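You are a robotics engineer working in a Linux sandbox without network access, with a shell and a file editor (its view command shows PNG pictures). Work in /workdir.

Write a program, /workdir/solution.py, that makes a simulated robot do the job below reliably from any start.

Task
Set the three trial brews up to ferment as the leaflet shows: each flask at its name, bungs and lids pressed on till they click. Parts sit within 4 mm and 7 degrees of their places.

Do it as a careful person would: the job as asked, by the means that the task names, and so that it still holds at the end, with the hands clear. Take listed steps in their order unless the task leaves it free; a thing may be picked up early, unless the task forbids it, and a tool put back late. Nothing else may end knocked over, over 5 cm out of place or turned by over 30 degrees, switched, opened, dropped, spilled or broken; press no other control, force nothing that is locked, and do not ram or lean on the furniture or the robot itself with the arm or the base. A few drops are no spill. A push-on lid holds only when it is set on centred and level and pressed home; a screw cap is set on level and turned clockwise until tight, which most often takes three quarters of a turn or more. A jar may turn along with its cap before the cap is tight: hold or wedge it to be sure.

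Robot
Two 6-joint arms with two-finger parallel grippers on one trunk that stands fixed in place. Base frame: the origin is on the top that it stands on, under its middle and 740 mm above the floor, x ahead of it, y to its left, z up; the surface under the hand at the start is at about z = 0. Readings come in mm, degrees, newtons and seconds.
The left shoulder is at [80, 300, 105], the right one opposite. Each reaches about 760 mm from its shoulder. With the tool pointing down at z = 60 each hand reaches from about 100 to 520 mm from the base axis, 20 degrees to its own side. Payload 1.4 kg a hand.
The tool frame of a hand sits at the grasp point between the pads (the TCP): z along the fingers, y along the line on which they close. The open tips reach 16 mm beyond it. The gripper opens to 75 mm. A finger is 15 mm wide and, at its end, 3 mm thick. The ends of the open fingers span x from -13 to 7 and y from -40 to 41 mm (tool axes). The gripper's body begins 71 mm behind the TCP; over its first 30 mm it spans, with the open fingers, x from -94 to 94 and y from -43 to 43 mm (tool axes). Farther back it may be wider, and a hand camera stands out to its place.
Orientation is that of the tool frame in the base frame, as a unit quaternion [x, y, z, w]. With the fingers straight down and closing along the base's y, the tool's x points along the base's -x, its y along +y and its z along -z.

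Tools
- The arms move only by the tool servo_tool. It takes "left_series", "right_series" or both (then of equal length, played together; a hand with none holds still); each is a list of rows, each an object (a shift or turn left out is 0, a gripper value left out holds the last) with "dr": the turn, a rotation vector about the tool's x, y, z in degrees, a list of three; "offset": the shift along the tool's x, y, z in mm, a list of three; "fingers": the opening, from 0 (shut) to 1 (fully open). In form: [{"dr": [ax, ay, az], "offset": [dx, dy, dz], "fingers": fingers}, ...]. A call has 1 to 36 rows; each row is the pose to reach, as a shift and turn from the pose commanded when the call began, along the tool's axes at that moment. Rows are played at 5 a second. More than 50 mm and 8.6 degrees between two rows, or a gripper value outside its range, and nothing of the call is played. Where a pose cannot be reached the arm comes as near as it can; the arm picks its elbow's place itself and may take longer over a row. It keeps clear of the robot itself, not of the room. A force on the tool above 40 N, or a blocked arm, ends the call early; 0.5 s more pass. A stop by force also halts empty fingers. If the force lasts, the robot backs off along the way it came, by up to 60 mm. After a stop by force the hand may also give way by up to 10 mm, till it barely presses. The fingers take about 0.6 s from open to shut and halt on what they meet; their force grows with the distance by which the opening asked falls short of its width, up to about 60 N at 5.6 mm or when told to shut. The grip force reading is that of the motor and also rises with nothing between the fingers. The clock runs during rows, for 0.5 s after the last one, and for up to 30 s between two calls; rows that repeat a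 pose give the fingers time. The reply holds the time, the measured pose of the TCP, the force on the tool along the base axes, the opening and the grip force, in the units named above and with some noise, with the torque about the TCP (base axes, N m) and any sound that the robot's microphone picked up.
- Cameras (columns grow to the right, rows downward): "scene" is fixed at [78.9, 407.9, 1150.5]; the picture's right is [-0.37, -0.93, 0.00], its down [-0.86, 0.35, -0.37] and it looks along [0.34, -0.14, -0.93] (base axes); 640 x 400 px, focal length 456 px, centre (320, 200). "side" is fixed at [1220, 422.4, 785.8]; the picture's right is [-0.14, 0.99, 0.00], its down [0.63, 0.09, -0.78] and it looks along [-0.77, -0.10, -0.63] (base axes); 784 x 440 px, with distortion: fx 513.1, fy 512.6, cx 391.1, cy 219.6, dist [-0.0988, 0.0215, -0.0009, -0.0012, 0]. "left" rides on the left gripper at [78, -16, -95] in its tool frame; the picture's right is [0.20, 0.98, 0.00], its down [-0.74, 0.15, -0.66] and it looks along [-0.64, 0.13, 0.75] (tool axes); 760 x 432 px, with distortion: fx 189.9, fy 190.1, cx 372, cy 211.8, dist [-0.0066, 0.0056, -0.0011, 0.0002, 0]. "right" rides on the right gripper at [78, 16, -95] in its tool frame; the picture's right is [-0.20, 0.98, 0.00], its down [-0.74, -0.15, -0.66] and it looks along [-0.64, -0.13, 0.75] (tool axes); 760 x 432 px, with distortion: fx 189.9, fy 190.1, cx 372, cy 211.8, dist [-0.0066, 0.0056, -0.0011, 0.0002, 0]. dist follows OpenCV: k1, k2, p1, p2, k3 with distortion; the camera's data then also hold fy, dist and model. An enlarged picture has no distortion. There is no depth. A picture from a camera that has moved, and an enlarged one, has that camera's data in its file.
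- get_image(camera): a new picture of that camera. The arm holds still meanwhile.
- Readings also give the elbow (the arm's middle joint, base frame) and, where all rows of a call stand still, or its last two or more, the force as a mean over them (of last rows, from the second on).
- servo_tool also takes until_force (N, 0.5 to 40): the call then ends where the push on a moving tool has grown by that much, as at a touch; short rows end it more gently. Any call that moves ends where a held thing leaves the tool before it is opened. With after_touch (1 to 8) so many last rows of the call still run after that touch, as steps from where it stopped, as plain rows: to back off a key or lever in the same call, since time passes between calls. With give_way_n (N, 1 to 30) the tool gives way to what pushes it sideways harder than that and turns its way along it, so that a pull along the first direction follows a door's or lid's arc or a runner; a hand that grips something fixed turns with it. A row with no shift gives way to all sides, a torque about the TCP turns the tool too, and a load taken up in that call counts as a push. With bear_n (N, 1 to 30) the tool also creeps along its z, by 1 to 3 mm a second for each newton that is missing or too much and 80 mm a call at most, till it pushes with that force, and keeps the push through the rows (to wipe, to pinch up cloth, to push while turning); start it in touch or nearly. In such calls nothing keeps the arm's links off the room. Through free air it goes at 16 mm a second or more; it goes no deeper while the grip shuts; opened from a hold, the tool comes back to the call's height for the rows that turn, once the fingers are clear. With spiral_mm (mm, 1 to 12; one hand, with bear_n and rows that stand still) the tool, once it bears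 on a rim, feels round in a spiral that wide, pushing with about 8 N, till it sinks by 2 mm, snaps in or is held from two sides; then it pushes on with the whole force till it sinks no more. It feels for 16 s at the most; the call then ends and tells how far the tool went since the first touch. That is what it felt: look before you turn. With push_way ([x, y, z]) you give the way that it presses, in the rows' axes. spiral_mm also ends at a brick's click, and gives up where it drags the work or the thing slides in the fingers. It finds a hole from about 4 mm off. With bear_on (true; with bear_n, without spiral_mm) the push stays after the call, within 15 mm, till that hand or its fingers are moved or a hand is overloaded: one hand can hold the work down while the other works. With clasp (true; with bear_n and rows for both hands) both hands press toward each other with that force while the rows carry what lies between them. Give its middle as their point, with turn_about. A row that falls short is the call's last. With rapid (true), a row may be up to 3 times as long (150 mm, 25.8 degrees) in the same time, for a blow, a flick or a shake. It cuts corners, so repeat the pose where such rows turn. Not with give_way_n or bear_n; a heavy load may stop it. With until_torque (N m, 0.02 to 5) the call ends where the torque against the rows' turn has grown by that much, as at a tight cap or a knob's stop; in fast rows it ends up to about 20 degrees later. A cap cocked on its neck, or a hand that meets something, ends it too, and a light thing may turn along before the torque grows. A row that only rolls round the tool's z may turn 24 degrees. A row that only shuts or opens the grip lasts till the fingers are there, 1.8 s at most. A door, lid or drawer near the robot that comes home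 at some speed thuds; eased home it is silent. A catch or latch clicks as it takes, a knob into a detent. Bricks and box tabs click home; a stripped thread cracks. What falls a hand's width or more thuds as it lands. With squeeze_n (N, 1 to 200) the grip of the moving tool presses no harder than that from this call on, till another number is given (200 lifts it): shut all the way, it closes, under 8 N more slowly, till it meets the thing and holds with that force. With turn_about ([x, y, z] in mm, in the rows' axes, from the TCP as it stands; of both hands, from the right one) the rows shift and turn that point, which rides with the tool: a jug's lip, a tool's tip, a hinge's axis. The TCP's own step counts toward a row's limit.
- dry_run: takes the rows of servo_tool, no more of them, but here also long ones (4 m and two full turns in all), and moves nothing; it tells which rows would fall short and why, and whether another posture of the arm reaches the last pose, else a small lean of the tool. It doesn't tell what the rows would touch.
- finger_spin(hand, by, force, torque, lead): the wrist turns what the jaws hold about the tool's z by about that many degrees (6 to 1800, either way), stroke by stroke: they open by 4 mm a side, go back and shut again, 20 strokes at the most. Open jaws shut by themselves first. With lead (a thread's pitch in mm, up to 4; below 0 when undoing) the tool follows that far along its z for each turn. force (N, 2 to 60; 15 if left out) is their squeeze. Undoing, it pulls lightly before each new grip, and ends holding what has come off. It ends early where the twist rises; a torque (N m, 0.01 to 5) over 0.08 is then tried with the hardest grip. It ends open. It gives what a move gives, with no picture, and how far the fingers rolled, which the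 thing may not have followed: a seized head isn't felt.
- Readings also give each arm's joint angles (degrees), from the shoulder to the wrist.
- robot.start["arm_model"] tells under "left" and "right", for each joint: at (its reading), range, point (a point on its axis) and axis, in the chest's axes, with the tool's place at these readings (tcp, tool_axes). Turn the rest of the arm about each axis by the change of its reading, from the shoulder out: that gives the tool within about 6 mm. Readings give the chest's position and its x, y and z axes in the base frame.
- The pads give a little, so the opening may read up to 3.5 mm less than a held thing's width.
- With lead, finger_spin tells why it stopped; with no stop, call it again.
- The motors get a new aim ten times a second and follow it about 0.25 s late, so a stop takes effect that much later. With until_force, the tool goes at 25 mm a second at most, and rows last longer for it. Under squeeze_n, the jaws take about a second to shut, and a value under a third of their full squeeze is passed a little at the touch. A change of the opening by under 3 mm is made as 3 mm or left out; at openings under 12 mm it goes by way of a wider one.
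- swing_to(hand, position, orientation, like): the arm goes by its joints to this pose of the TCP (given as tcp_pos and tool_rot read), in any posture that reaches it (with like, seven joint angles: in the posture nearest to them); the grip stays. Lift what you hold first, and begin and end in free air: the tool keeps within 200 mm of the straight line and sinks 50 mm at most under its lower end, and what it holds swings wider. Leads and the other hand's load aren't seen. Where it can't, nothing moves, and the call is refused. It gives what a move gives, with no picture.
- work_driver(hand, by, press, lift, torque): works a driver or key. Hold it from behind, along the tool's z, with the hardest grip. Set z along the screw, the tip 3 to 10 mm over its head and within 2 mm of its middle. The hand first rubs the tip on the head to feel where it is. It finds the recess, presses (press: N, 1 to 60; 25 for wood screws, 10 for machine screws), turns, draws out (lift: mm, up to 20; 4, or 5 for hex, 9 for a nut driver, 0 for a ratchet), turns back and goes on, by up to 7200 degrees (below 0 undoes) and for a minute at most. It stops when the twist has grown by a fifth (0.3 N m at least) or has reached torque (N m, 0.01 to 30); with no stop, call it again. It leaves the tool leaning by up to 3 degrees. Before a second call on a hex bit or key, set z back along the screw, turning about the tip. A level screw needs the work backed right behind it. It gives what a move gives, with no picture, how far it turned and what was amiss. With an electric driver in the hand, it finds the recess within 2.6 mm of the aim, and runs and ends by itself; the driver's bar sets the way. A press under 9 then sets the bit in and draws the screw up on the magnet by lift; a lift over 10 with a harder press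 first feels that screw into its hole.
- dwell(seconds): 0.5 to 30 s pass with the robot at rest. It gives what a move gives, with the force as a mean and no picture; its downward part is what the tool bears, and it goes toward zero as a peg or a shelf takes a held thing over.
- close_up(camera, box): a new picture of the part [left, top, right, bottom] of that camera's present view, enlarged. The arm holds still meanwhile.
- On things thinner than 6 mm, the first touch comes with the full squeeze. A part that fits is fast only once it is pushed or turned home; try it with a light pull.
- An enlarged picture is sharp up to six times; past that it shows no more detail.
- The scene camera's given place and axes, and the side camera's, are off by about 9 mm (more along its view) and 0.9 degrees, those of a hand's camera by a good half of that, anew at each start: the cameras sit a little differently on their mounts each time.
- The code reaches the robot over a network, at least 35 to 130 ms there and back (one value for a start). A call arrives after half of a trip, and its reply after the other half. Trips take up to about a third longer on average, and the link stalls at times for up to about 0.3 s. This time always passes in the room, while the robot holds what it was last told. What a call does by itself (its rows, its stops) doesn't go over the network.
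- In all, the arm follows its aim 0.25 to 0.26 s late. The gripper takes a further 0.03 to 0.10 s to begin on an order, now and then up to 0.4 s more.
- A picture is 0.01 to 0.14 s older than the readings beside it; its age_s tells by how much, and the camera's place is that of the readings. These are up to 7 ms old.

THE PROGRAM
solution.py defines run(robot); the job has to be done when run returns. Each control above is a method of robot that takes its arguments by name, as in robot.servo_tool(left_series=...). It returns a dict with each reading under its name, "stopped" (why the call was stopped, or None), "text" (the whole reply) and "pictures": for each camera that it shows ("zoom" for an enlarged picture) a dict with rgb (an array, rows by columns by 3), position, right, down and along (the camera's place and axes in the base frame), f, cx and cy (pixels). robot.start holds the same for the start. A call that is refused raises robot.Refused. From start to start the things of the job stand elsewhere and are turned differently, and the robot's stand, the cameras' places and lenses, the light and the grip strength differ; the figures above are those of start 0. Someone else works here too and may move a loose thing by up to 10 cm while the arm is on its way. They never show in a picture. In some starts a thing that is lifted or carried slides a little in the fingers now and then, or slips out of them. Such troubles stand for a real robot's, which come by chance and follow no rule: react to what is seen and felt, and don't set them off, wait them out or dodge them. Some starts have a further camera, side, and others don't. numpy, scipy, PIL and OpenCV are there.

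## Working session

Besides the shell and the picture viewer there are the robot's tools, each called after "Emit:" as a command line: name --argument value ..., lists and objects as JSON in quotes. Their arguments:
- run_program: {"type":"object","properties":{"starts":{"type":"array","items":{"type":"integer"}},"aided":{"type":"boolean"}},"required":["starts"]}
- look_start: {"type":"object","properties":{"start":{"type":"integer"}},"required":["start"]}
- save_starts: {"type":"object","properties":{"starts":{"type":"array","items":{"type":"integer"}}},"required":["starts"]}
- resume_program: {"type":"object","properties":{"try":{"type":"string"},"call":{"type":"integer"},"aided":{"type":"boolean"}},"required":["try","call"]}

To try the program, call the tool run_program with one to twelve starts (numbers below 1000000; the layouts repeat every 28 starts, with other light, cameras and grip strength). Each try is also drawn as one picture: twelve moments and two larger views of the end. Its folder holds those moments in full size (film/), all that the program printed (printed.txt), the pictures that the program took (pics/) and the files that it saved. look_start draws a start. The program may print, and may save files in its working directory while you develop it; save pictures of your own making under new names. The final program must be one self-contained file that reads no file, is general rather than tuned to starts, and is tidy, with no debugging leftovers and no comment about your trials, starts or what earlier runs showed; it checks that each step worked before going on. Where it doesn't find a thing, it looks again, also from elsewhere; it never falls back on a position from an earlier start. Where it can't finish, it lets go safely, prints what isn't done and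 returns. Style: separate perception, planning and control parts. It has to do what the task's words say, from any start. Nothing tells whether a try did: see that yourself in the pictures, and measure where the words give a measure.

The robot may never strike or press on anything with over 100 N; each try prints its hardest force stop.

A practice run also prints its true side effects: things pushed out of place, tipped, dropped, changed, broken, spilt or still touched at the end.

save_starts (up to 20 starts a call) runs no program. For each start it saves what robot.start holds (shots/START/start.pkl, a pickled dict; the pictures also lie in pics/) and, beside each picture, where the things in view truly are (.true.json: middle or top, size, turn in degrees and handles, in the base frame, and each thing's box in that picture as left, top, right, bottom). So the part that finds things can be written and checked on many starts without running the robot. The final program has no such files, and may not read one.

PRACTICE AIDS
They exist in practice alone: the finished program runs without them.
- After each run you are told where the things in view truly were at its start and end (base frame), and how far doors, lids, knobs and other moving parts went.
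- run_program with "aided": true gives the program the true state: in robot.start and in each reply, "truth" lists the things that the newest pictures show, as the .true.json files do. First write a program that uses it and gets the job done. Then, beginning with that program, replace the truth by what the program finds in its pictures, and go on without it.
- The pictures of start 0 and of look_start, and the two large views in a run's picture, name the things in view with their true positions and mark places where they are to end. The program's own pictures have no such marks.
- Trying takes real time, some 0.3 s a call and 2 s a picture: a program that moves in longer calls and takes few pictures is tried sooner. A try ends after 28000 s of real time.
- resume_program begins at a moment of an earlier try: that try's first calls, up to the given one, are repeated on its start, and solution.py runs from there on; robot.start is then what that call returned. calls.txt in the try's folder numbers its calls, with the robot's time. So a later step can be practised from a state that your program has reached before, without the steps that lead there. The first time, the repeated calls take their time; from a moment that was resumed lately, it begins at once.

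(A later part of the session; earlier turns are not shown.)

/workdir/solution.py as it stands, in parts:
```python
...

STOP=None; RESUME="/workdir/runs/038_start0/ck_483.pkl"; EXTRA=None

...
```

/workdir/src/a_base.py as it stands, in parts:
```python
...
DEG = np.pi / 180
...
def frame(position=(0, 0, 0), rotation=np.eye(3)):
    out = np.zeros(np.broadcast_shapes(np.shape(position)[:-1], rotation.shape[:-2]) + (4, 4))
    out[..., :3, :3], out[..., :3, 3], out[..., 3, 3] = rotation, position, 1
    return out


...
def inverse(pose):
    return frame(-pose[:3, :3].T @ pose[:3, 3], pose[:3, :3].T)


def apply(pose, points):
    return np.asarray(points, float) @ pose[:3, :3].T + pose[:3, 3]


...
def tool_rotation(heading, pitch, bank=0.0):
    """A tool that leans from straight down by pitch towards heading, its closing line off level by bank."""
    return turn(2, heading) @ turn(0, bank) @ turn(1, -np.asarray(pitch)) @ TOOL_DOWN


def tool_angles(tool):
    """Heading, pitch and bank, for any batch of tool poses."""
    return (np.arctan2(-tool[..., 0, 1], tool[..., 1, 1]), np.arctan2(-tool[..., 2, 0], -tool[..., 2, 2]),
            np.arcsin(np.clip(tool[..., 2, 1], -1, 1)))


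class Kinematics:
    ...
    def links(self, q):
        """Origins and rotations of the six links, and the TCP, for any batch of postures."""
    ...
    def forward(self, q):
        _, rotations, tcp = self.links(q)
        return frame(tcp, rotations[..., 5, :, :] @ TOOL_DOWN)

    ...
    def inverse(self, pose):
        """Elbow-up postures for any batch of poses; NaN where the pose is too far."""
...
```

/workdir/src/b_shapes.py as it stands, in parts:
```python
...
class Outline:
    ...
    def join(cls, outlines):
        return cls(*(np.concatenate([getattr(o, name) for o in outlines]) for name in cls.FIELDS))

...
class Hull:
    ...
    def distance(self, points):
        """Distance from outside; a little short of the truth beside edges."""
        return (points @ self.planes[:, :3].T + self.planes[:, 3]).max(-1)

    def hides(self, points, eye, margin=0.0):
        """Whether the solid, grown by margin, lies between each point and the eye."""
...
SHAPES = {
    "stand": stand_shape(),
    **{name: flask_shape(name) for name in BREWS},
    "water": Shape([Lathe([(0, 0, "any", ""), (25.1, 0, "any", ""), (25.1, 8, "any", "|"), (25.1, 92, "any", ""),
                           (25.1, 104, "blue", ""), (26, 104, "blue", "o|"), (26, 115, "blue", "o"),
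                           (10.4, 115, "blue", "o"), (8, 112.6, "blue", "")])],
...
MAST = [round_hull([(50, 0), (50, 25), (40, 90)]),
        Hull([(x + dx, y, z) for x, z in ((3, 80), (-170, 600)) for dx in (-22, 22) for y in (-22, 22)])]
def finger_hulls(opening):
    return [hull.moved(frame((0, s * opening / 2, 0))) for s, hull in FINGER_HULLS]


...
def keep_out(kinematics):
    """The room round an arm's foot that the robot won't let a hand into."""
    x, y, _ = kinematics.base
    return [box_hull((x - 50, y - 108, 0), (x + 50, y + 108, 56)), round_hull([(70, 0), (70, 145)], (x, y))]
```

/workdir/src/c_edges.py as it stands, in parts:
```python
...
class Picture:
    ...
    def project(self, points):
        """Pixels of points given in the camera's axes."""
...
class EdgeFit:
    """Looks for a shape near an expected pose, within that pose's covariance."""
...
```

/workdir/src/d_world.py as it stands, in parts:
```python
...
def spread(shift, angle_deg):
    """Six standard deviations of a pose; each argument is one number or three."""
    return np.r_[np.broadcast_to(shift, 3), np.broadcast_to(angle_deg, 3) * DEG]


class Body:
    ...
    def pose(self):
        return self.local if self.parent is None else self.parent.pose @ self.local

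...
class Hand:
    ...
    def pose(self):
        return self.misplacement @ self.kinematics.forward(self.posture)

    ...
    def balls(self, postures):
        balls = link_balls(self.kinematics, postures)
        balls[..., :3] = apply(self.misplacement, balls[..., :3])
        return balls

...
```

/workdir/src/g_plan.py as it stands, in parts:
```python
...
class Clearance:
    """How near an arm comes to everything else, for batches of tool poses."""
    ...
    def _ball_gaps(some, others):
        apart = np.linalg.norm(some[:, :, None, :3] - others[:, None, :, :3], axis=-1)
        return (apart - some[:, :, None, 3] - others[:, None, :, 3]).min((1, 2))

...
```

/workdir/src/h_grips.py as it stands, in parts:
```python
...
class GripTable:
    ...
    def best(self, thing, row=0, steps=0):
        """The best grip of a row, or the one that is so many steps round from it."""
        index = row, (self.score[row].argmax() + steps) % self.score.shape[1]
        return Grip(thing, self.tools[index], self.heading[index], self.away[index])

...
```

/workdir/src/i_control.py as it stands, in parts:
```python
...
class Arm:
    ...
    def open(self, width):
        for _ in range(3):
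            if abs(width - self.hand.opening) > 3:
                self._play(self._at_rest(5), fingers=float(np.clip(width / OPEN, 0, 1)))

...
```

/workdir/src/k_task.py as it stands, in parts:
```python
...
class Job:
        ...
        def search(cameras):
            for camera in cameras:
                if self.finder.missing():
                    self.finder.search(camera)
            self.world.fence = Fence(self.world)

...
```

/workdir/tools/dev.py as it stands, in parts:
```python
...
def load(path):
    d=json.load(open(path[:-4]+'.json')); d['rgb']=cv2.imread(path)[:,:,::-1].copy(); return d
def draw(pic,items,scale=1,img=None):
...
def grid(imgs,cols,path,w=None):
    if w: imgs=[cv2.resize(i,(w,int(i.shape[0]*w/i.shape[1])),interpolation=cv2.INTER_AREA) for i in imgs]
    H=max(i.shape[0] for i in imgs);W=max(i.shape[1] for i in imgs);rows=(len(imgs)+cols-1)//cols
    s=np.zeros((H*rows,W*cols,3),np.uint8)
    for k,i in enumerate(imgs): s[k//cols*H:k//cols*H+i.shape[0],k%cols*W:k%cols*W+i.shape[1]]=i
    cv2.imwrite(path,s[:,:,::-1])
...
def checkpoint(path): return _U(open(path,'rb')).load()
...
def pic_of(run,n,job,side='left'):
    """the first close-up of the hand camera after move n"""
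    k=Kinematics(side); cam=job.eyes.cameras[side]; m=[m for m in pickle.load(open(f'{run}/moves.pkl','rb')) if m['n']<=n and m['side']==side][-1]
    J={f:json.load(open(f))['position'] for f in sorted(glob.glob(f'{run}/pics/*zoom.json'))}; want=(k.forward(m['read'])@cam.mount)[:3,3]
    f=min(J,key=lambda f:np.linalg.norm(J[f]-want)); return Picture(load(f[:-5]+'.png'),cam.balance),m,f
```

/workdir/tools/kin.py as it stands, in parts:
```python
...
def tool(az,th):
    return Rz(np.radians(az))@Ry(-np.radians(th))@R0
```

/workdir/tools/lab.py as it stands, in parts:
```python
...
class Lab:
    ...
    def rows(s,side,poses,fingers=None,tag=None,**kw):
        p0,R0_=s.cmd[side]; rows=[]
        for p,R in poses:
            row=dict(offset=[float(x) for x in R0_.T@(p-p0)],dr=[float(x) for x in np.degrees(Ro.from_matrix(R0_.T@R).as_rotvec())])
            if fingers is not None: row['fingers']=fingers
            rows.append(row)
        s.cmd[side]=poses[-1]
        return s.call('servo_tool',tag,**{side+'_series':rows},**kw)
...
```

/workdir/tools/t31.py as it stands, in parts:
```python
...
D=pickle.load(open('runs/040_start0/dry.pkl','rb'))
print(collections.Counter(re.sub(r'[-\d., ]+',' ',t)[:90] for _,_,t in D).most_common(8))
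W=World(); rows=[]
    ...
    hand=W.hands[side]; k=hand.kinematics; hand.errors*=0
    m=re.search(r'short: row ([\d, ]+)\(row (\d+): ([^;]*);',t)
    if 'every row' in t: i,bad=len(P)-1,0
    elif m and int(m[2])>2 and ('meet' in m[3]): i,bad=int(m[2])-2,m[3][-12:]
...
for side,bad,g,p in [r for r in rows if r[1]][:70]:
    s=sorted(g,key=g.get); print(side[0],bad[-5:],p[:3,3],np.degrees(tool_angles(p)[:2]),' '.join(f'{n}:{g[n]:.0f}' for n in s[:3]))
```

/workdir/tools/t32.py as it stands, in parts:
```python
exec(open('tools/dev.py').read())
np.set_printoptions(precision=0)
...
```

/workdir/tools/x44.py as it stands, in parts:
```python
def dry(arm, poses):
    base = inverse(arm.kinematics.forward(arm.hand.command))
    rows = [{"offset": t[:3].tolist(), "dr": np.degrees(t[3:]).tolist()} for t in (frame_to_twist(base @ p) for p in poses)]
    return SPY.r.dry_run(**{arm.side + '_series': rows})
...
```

Emit:
resume_program --try "runs/038_start0" --call 483

```text
start 0: the program ran to its end; ended at 592 s after 260 calls; force stops 0; side effects: none; picture: runs/042_start0/film.png
truly, at the start (base frame, mm): flask stand middle [441.0, 209.0, 12.0], turned -139.0 degrees; cider flask middle [576.0, 471.0, 78.0], turned -145.0 degrees; plum wine flask middle [725.0, 341.0, 78.0], turned -140.0 degrees; ginger beer flask middle [659.0, 579.0, 78.0], turned -106.0 degrees; catch jar middle [628.0, 212.0, 58.0], turned -134.0 degrees; airlock cup middle [347.0, -98.0, 52.0], turned -99.0 degrees; airlock float middle [253.0, 36.0, 15.0], turned -136.0 degrees; airlock cup middle [335.0, -167.0, 52.0], turned -99.0 degrees; airlock float middle [94.0, 69.0, 15.0], turned -147.0 degrees; blow-off tube middle [370.0, -247.0, 88.0], turned 173.0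 degrees; bored bung middle [391.0, -5.0, 14.0], turned -153.0 degrees; bored bung middle [277.0, -21.0, 14.0], turned -101.0 degrees; bored bung middle [168.0, -124.0, 14.0], turned -133.0 degrees; airlock lid middle [141.0, -39.0, 6.0], turned -133.0 degrees; airlock lid middle [128.0, -183.0, 6.0], turned -140.0 degrees; airlock holder middle [335.0, -172.0, 35.0], turned -99.0 degrees
truly, at the end (base frame, mm): flask stand middle [441.0, 209.0, 12.0], turned -139.0 degrees; cider flask middle [553.0, 299.0, 86.0], turned -179.0 degrees; plum wine flask middle [473.0, 231.0, 86.0], turned -159.0 degrees; ginger beer flask middle [393.0, 162.0, 86.0], turned -151.0 degrees; catch jar middle [328.0, 103.0, 66.0], turned -170.0 degrees; airlock cup middle [473.0, 230.0, 195.0], turned -44.0 degrees; airlock float middle [253.0, 36.0, 15.0], turned -136.0 degrees; airlock cup middle [553.0, 299.0, 195.0], turned -28.0 degrees; airlock float middle [94.0, 69.0, 15.0], turned -147.0 degrees; blow-off tube middle [370.0, -247.0, 88.0], turned 173.0 degrees; bored bung middle [553.0, 299.0, 161.0], turned -89.0 degrees; bored bung middle [393.0, 162.0, 161.0], turned -61.0 degrees; bored bung middle [473.0, 231.0, 161.0], turned -69.0 degrees; airlock lid middle [141.0, -39.0, 6.0], turned -133.0 degrees; airlock lid middle [128.0, -183.0, 6.0], turned -140.0 degrees; airlock holder middle [334.0, -172.0, 35.0], turned -99.0 degrees
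[ 21.4 -20.4  -5.9 -12.   -3.6  -1.4]
placed 0 calls 483 sim 0 real 67 wait 0 []
```

```bash
cd /workdir; cat > tools/t33.py <<'EOF'
exec(open('tools/dev.py').read())
import collections
np.set_printoptions(precision=0)
D=pickle.load(open('runs/042_start0/dry.pkl','rb'))
print(collections.Counter(re.sub(r'[-\d., ]+',' ',t)[:90] for _,_,t in D).most_common(8))
W=checkpoint('runs/038_start0/ck_483.pkl').world; W.berth=0; rows=[]
for h in W.hands.values(): h.errors*=0; h.foot.local=frame(h.kinematics.base)
R=W.hands['right']
M=pickle.load(open('runs/041_start0/moves.pkl','rb'))[-1]; k=W.hands['left'].kinematics
D.append(('left',np.array([k.forward(M['cmds'][-1])]*3),"short: row 3 (row 3: meet XXXXX;"))
for side,P,t in D:
    hand=W.hands[side]; k=hand.kinematics
    m=re.search(r'short: row ([\d, ]+)\(row (\d+): ([^;]*);',t)
    if 'every row' in t: i,bad=len(P)-1,0
    elif m and int(m[2])>2 and ('meet' in m[3]): i,bad=int(m[2])-2,m[3][-12:]
    else: continue
    C=Clearance(W,hand,75.); q=k.inverse(P[i]); tool=np.c_[apply(P[i],C.tool[:,:3]),C.tool[:,3]]; links=hand.balls(q)
    nf=len(C.tool)-len(C.BODY_SKIN)-6
    parts={'fing':tool[:nf],'body':tool[nf:-6],'cam':tool[-6:],'wrist':links[-7:],'fore':links[6:-7]}
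    g={}
    for n,B in parts.items():
        g[n+'-box']=(keep_out(R.kinematics)[0].distance(B[:,:3])-B[:,3]).min(); g[n+'-col']=(keep_out(R.kinematics)[1].distance(B[:,:3])-B[:,3]).min()
        g[n+'-mast']=min((h.distance(B[:,:3])-B[:,3]).min() for h in MAST); g[n+'-arm']=Clearance._ball_gaps(B[None],R.balls(R.read)[None])[0]-25
    rows.append((side,bad,g,P[i],tool[:nf]))
pickle.dump(rows,open('/tmp/rows2.pkl','wb'))
print(len(rows),collections.Counter(r[1] for r in rows), 'good with gap<5', sum(1 for r in rows if not r[1] and min(r[2].values())<5))
for side,bad,g,p,_ in [r for r in rows if r[1] and min(r[2].values())>-2][-40:]:
    s=sorted(g,key=g.get); print(bad[-5:],p[:3,3],np.degrees(tool_angles(p)[:2]),' '.join(f'{n}:{g[n]:.0f}' for n in s[:3]))
EOF
python3 tools/t33.py
```

```text
[('left hand would fall short: row (row : the arm would meet the other arm; short by mm and d', 94), ("left hand would fall short: row (row : the arm would meet the robot's body; short by mm an", 85), ('every row is in reach', 73), ('left hand would fall short: row (row : joint at its end ( is at the shoulder); short by mm', 8)]
180 Counter({0: 73, "robot's body": 66, 'he other arm': 40, 'meet XXXXX': 1}) good with gap<5 12
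 body [  23. -167.   90.] [-110.   69.] cam-mast:0 wrist-mast:17 fing-box:22
r arm [  82. -200.  170.] [-136.   38.] fing-arm:2 wrist-arm:14 fing-col:15
 body [  32. -149.   20.] [-123.   33.] fing-box:3 fing-col:11 fing-arm:11
 body [  93. -179.   70.] [-25.  52.] fing-box:-1 fing-arm:2 fing-col:5
 body [ 109. -190.   70.] [-87.  57.] fing-box:-1 fing-col:22 cam-mast:30
 body [  83. -169.   40.] [-87.  27.] body-arm:1 body-col:2 fing-box:2
r arm [ 203. -160.  230.] [-117.   52.] fing-arm:9 body-arm:10 wrist-arm:13
 body [  68. -192.   70.] [-120.   48.] fing-box:-2 fing-arm:9 fing-col:11
 body [  30. -183.   60.] [-84.  33.] fing-box:-1 cam-mast:0 fing-arm:4
 body [  29. -199.   70.] [-112.   58.] fing-box:-0 fing-col:2 fing-arm:10
 body [ 155. -114.  100.] [-44.  80.] wrist-mast:1 cam-mast:7 fore-mast:13
 body [  82. -151.   40.] [-41.  34.] fing-box:-1 fing-arm:7 body-arm:8
 body [  90. -191.   70.] [-103.   54.] fing-box:1 fing-col:32 fing-arm:39
XXXXX [ 117. -205.   32.] [-139.   48.] fing-box:5 fing-arm:13 fing-col:16
```

```bash
cd /workdir; cat > tools/t34.py <<'EOF'
exec(open('tools/dev.py').read())
np.set_printoptions(precision=1)
job=checkpoint('runs/041_start0/ck_521.pkl'); cam=job.eyes.cameras['left']; hand=cam.parent
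rng=np.random.default_rng(0); ims=[]
hid=lambda p:np.any([h.hides(apply(cam.local,p),cam.local[:3,3],.5) for h in finger_hulls(19.2)],axis=0)
for n in (533,538,542,544,555):
    pic,m,f=pic_of('runs/041_start0',n,job)
    R=tool_rotation(0,45*DEG); local=frame((15.3,-.7,25.7),R.T)
    s=EdgeFit(pic,SHAPES['float'],inverse(cam.local)@local,np.diag(spread(3,5)**2),hid,rng).best()
    P=cam.local@s.pose; print(n,f[-12:],round(s.quality,2),s.count,P[:3,3],np.degrees(np.arctan2(P[0,2],-P[2,2])),np.degrees(P[1,2]), np.sqrt(np.diag(np.linalg.inv(s.information+np.diag(spread(30,50)**-2))))*[1,1,1,57,57,57])
    im=draw(pic,[(SHAPES['float'],s.pose,(255,0,255))]); c=pic.project(apply(s.pose,(0,0,15))[None])[0].astype(int); r=int(35*pic.focal[0]/np.linalg.norm(s.pose[:3,3]))
    ims.append(cv2.resize(cv2.getRectSubPix(im,(2*r,2*r),(float(c[0]),float(c[1]))),(260,260),interpolation=cv2.INTER_AREA))
grid(ims,5,'/tmp/m.png')
EOF
python3 tools/t34.py
```

```text
533 86_zoom.json 0.76 38 [15.7 -0.2 24.9] -42.209254882905185 -0.8930820162404639 [ 0.3  0.1  0.2  0.3  0.8 49.7]
538 93_zoom.json 0.84 29 [17.6 -0.5 22. ] -45.33801445192656 -1.5539010667570947 [ 0.5  0.1  0.3  0.5  1.3 49.7]
542 95_zoom.json 0.67 50 [16.5 -0.6 22.9] -39.548924071947 -0.9283223656423049 [ 0.3  0.1  0.1  0.4  0.3 49.7]
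544 97_zoom.json 0.61 51 [16.  -0.6 23.4] -39.26101278645432 -1.4585216225856545 [ 0.3  0.1  0.1  0.4  0.4 49.7]
555 08_zoom.json 0.78 36 [15.6 -0.2 25.3] -42.50005322262609 -0.7137094796125768 [ 0.3  0.1  0.2  0.3  0.9 49.7]
```

View /tmp/m.png

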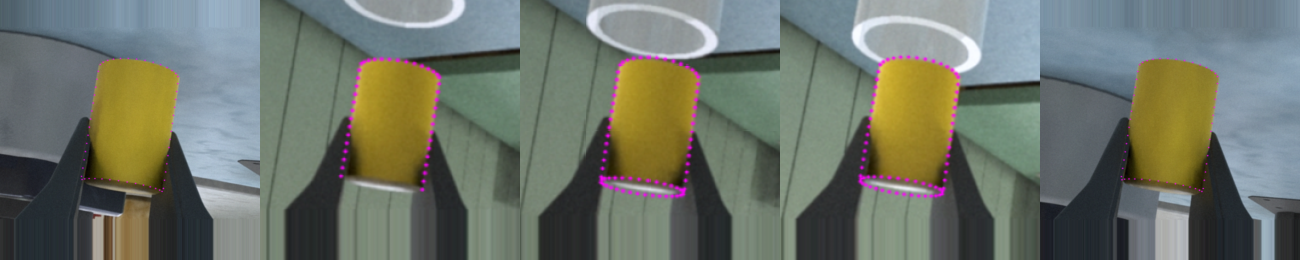

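```bash
cd /workdir; cat src/c_edges.py | sed -n 55,197p
```

```text
    return 1 / (1 + ((miss * miss).sum(-1) / MATERIAL_SPREAD[material] ** 2) ** 2)


class Profiles:
    """The edges that a picture has across each sample of an outline, and how the pose moves them."""

    def __init__(self, picture, outline, pose, spread, widest):
        """pose: the thing in the camera's axes; spread: a root of that pose's covariance."""
        points = apply(pose, outline.points)
        pixels = picture.project(points)
        slopes = np.stack([picture.project(points + 0.05 * axis) - pixels for axis in pose[:3, :3].T], -1) / 0.05
        tangents = unit(np.einsum("nij,nj->ni", slopes, outline.tangents))
        normals = tangents[:, ::-1] * (-1, 1)
        normals *= np.where(np.einsum("ni,nij,nj->n", normals, slopes, outline.inward) < 0, -1, 1)[:, None]
        shifts = np.einsum("ni,nij->nj", normals, slopes)
        self.pixels, self.normals = pixels, normals
        self.jacobian = np.c_[shifts, np.cross(outline.points, shifts)]
        self.scale = np.median(np.linalg.norm(slopes, 2, axis=(1, 2)))       # pixels per mm
        self.sigma = np.linalg.norm(self.jacobian @ spread, axis=1)
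        self.reach = int(np.clip(3.3 * np.percentile(self.sigma, 85) + 5, 6, widest))
        self.grain = float(np.clip(0.22 * self.scale, 0.7, 1.6))
        self._find_edges(picture, outline, tangents)

    def _find_edges(self, picture, outline, tangents):
        gap = int(round(2.2 * self.grain))
        steps = np.arange(-self.reach - gap, self.reach + gap + 1.0)
        lines = self.pixels[:, None] + steps[:, None] * self.normals[:, None]
        beside = np.linspace(-1, 1, 5) * np.clip(0.7 * self.scale, 1, 4)
        strips = np.mean([picture.colours(lines + b * tangents[:, None]) for b in beside], axis=0)
        slope = np.linalg.norm(gaussian_filter1d(strips, self.grain, axis=1, order=1), axis=2) * 2.5 * self.grain
        smooth = gaussian_filter1d(strips, 0.7 * self.grain, axis=1)
        inner, outer = smooth[:, 2 * gap:], smooth[:, :-2 * gap]
        count = slope.shape[1]
        left, middle, right = (slope[:, gap + k:count - gap + k] for k in (-1, 0, 1))
        peak = (middle > left) & (middle >= right) & (middle > 3)
        self.offsets = steps[gap:-gap] + np.where(peak, (left - right) / (2 * (left - 2 * middle + right) - 1e-6), 0)
        own, other = outline.inner[:, None], outline.outer[:, None]
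        suits = likeness(inner, own) * np.where(other == ANY, 1, 0.2 + 0.8 * likeness(outer, other))
        stands_out = np.where((other == ANY) & (MATERIAL_PALE[own] > 0.4) & (own != ANY),
                              1 - 0.75 * likeness(outer, own), 1)
        contrast = middle ** 2 / (middle ** 2 + np.where(own == ANY, 9.0, 12.0) ** 2)
        inside = ((lines[:, gap:-gap] > gap) & (lines[:, gap:-gap] < picture.size - 1 - gap)).all(-1)
        self.strength = peak * inside * contrast * suits * stands_out

    def scores(self, moves, width):
        """How well each row of edge shifts meets edges, judged at a width in pixels."""
        heat = np.zeros_like(self.strength)
        for k in range(-int(2.5 * width), int(2.5 * width) + 1):
            heat = np.maximum(heat, np.roll(self.strength, k, axis=1) * np.exp(-0.5 * (k / width) ** 2))
        heat[:, [0, -1]] = 0
        columns = np.clip(np.rint(moves).astype(int) + self.reach, 0, 2 * self.reach)
        return np.log(0.15 + heat)[np.arange(len(heat)), columns].mean(1)

    def nearest(self, moves, width):
        """The best edge near each shifted sample: its offset and its weight."""
        weights = self.strength * np.exp(-0.5 * ((self.offsets - moves[:, None]) / width) ** 2)
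        rows, best = np.arange(len(moves)), weights.argmax(1)
        return self.offsets[rows, best], weights[rows, best]


class Sighting:
    """A thing's pose in a camera's axes as the picture alone has it: pose, twist and information."""

    def __init__(self, pose, twist, information, quality, count):
        self.pose, self.twist, self.information = pose, twist, information
        self.quality, self.count = quality, count


class EdgeFit:
    """Looks for a shape near an expected pose, within that pose's covariance."""

    EVIDENCE = 40.0      # how many independent edge samples a thing is worth
    FEWEST = 14

    def __init__(self, picture, shape, expected, covariance, hidden, rng):
        """hidden(points) tells which points, in the camera's axes, lie behind something else."""
        self.picture, self.shape, self.expected, self.hidden, self.rng = picture, shape, expected, hidden, rng
        values, vectors = np.linalg.eigh(covariance)
        self.spread = vectors * np.sqrt(np.maximum(values, 1e-12))

    def pose_at(self, guess):
        return self.expected @ twist_to_frame(self.spread @ guess)

    def profiles(self, guess, widest):
        pose = self.pose_at(guess)
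        outline = self.shape.outline(inverse(pose)[:3, 3])
        outline = outline.pick(outline.seen & self.picture.contains(apply(pose, outline.points)))
        if len(outline.points) >= self.FEWEST:
            outline = outline.pick(~self.hidden(apply(pose, outline.points)))
        if len(outline.points) < self.FEWEST:
            return None
        return Profiles(self.picture, outline, pose, self.spread, widest)

    def search(self, profiles):
        """A few distinct guesses at which many edges meet."""
        effect = profiles.jacobian @ self.spread
        guesses = np.vstack([np.zeros(6), 1.3 * self.rng.standard_normal((3000, 6))])
        width = max(0.3 * np.median(profiles.sigma), profiles.grain)
        gram = effect.T @ effect / len(effect)
        while True:
            scores = self.EVIDENCE * profiles.scores(guesses @ effect.T, width) - 0.5 * (guesses ** 2).sum(1)
            leaders = self._distinct(guesses[np.argsort(-scores)[:300]], effect, width, 12)
            if width <= profiles.grain:
                return self._distinct(leaders, effect, 3 * width, 4)
            scatter = np.linalg.cholesky(np.linalg.inv(3 * gram / width ** 2 + 3 * np.eye(6)))
            guesses = np.repeat(leaders, 120, axis=0)
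            guesses = np.vstack([leaders, guesses + self.rng.standard_normal(guesses.shape) @ scatter.T])
            width = max(0.6 * width, profiles.grain)

    @staticmethod
    def _distinct(guesses, effect, apart, most):
        moves, kept = guesses @ effect.T, []
        free = np.ones(len(guesses), bool)
        while free.any() and len(kept) < most:
            kept.append(int(np.argmax(free)))
            free &= np.sqrt(((moves - moves[kept[-1]]) ** 2).mean(1)) > apart
        return guesses[kept]

    def refine(self, guess):
        """Pulls a guess onto the edges near it; gives its score and the sighting."""
        for widths in ((4, 3, 2), (2, 1.5, 1.2, 1.2)):
            profiles = self.profiles(guess, 16)
            if profiles is None:
                return -np.inf, None
            effect, origin = profiles.jacobian @ self.spread, guess
            noise = np.hypot(0.35, 0.12 * profiles.scale)
            for width in widths:
                offsets, found = profiles.nearest(effect @ (guess - origin), width * profiles.grain)
                weights = found * min(1, self.EVIDENCE / max(found.sum(), 1)) / noise ** 2
                gram = (effect.T * weights) @ effect
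                guess = np.linalg.solve(gram + np.eye(6), (effect.T * weights) @ offsets + gram @ origin)
        information = (profiles.jacobian.T * weights) @ profiles.jacobian
        twist = np.linalg.lstsq(information, (profiles.jacobian.T * weights) @ offsets, rcond=1e-9)[0]
        score = self.EVIDENCE * np.log(0.15 + found).mean() - 0.5 * guess @ guess
        return score, Sighting(self.pose_at(origin), twist, information, found.mean(), len(found))

    def best(self):
        profiles = self.profiles(np.zeros(6), 150)
        if profiles is None:
            return None
        return max((self.refine(guess) for guess in self.search(profiles)), key=lambda fit: fit[0])[1]
```

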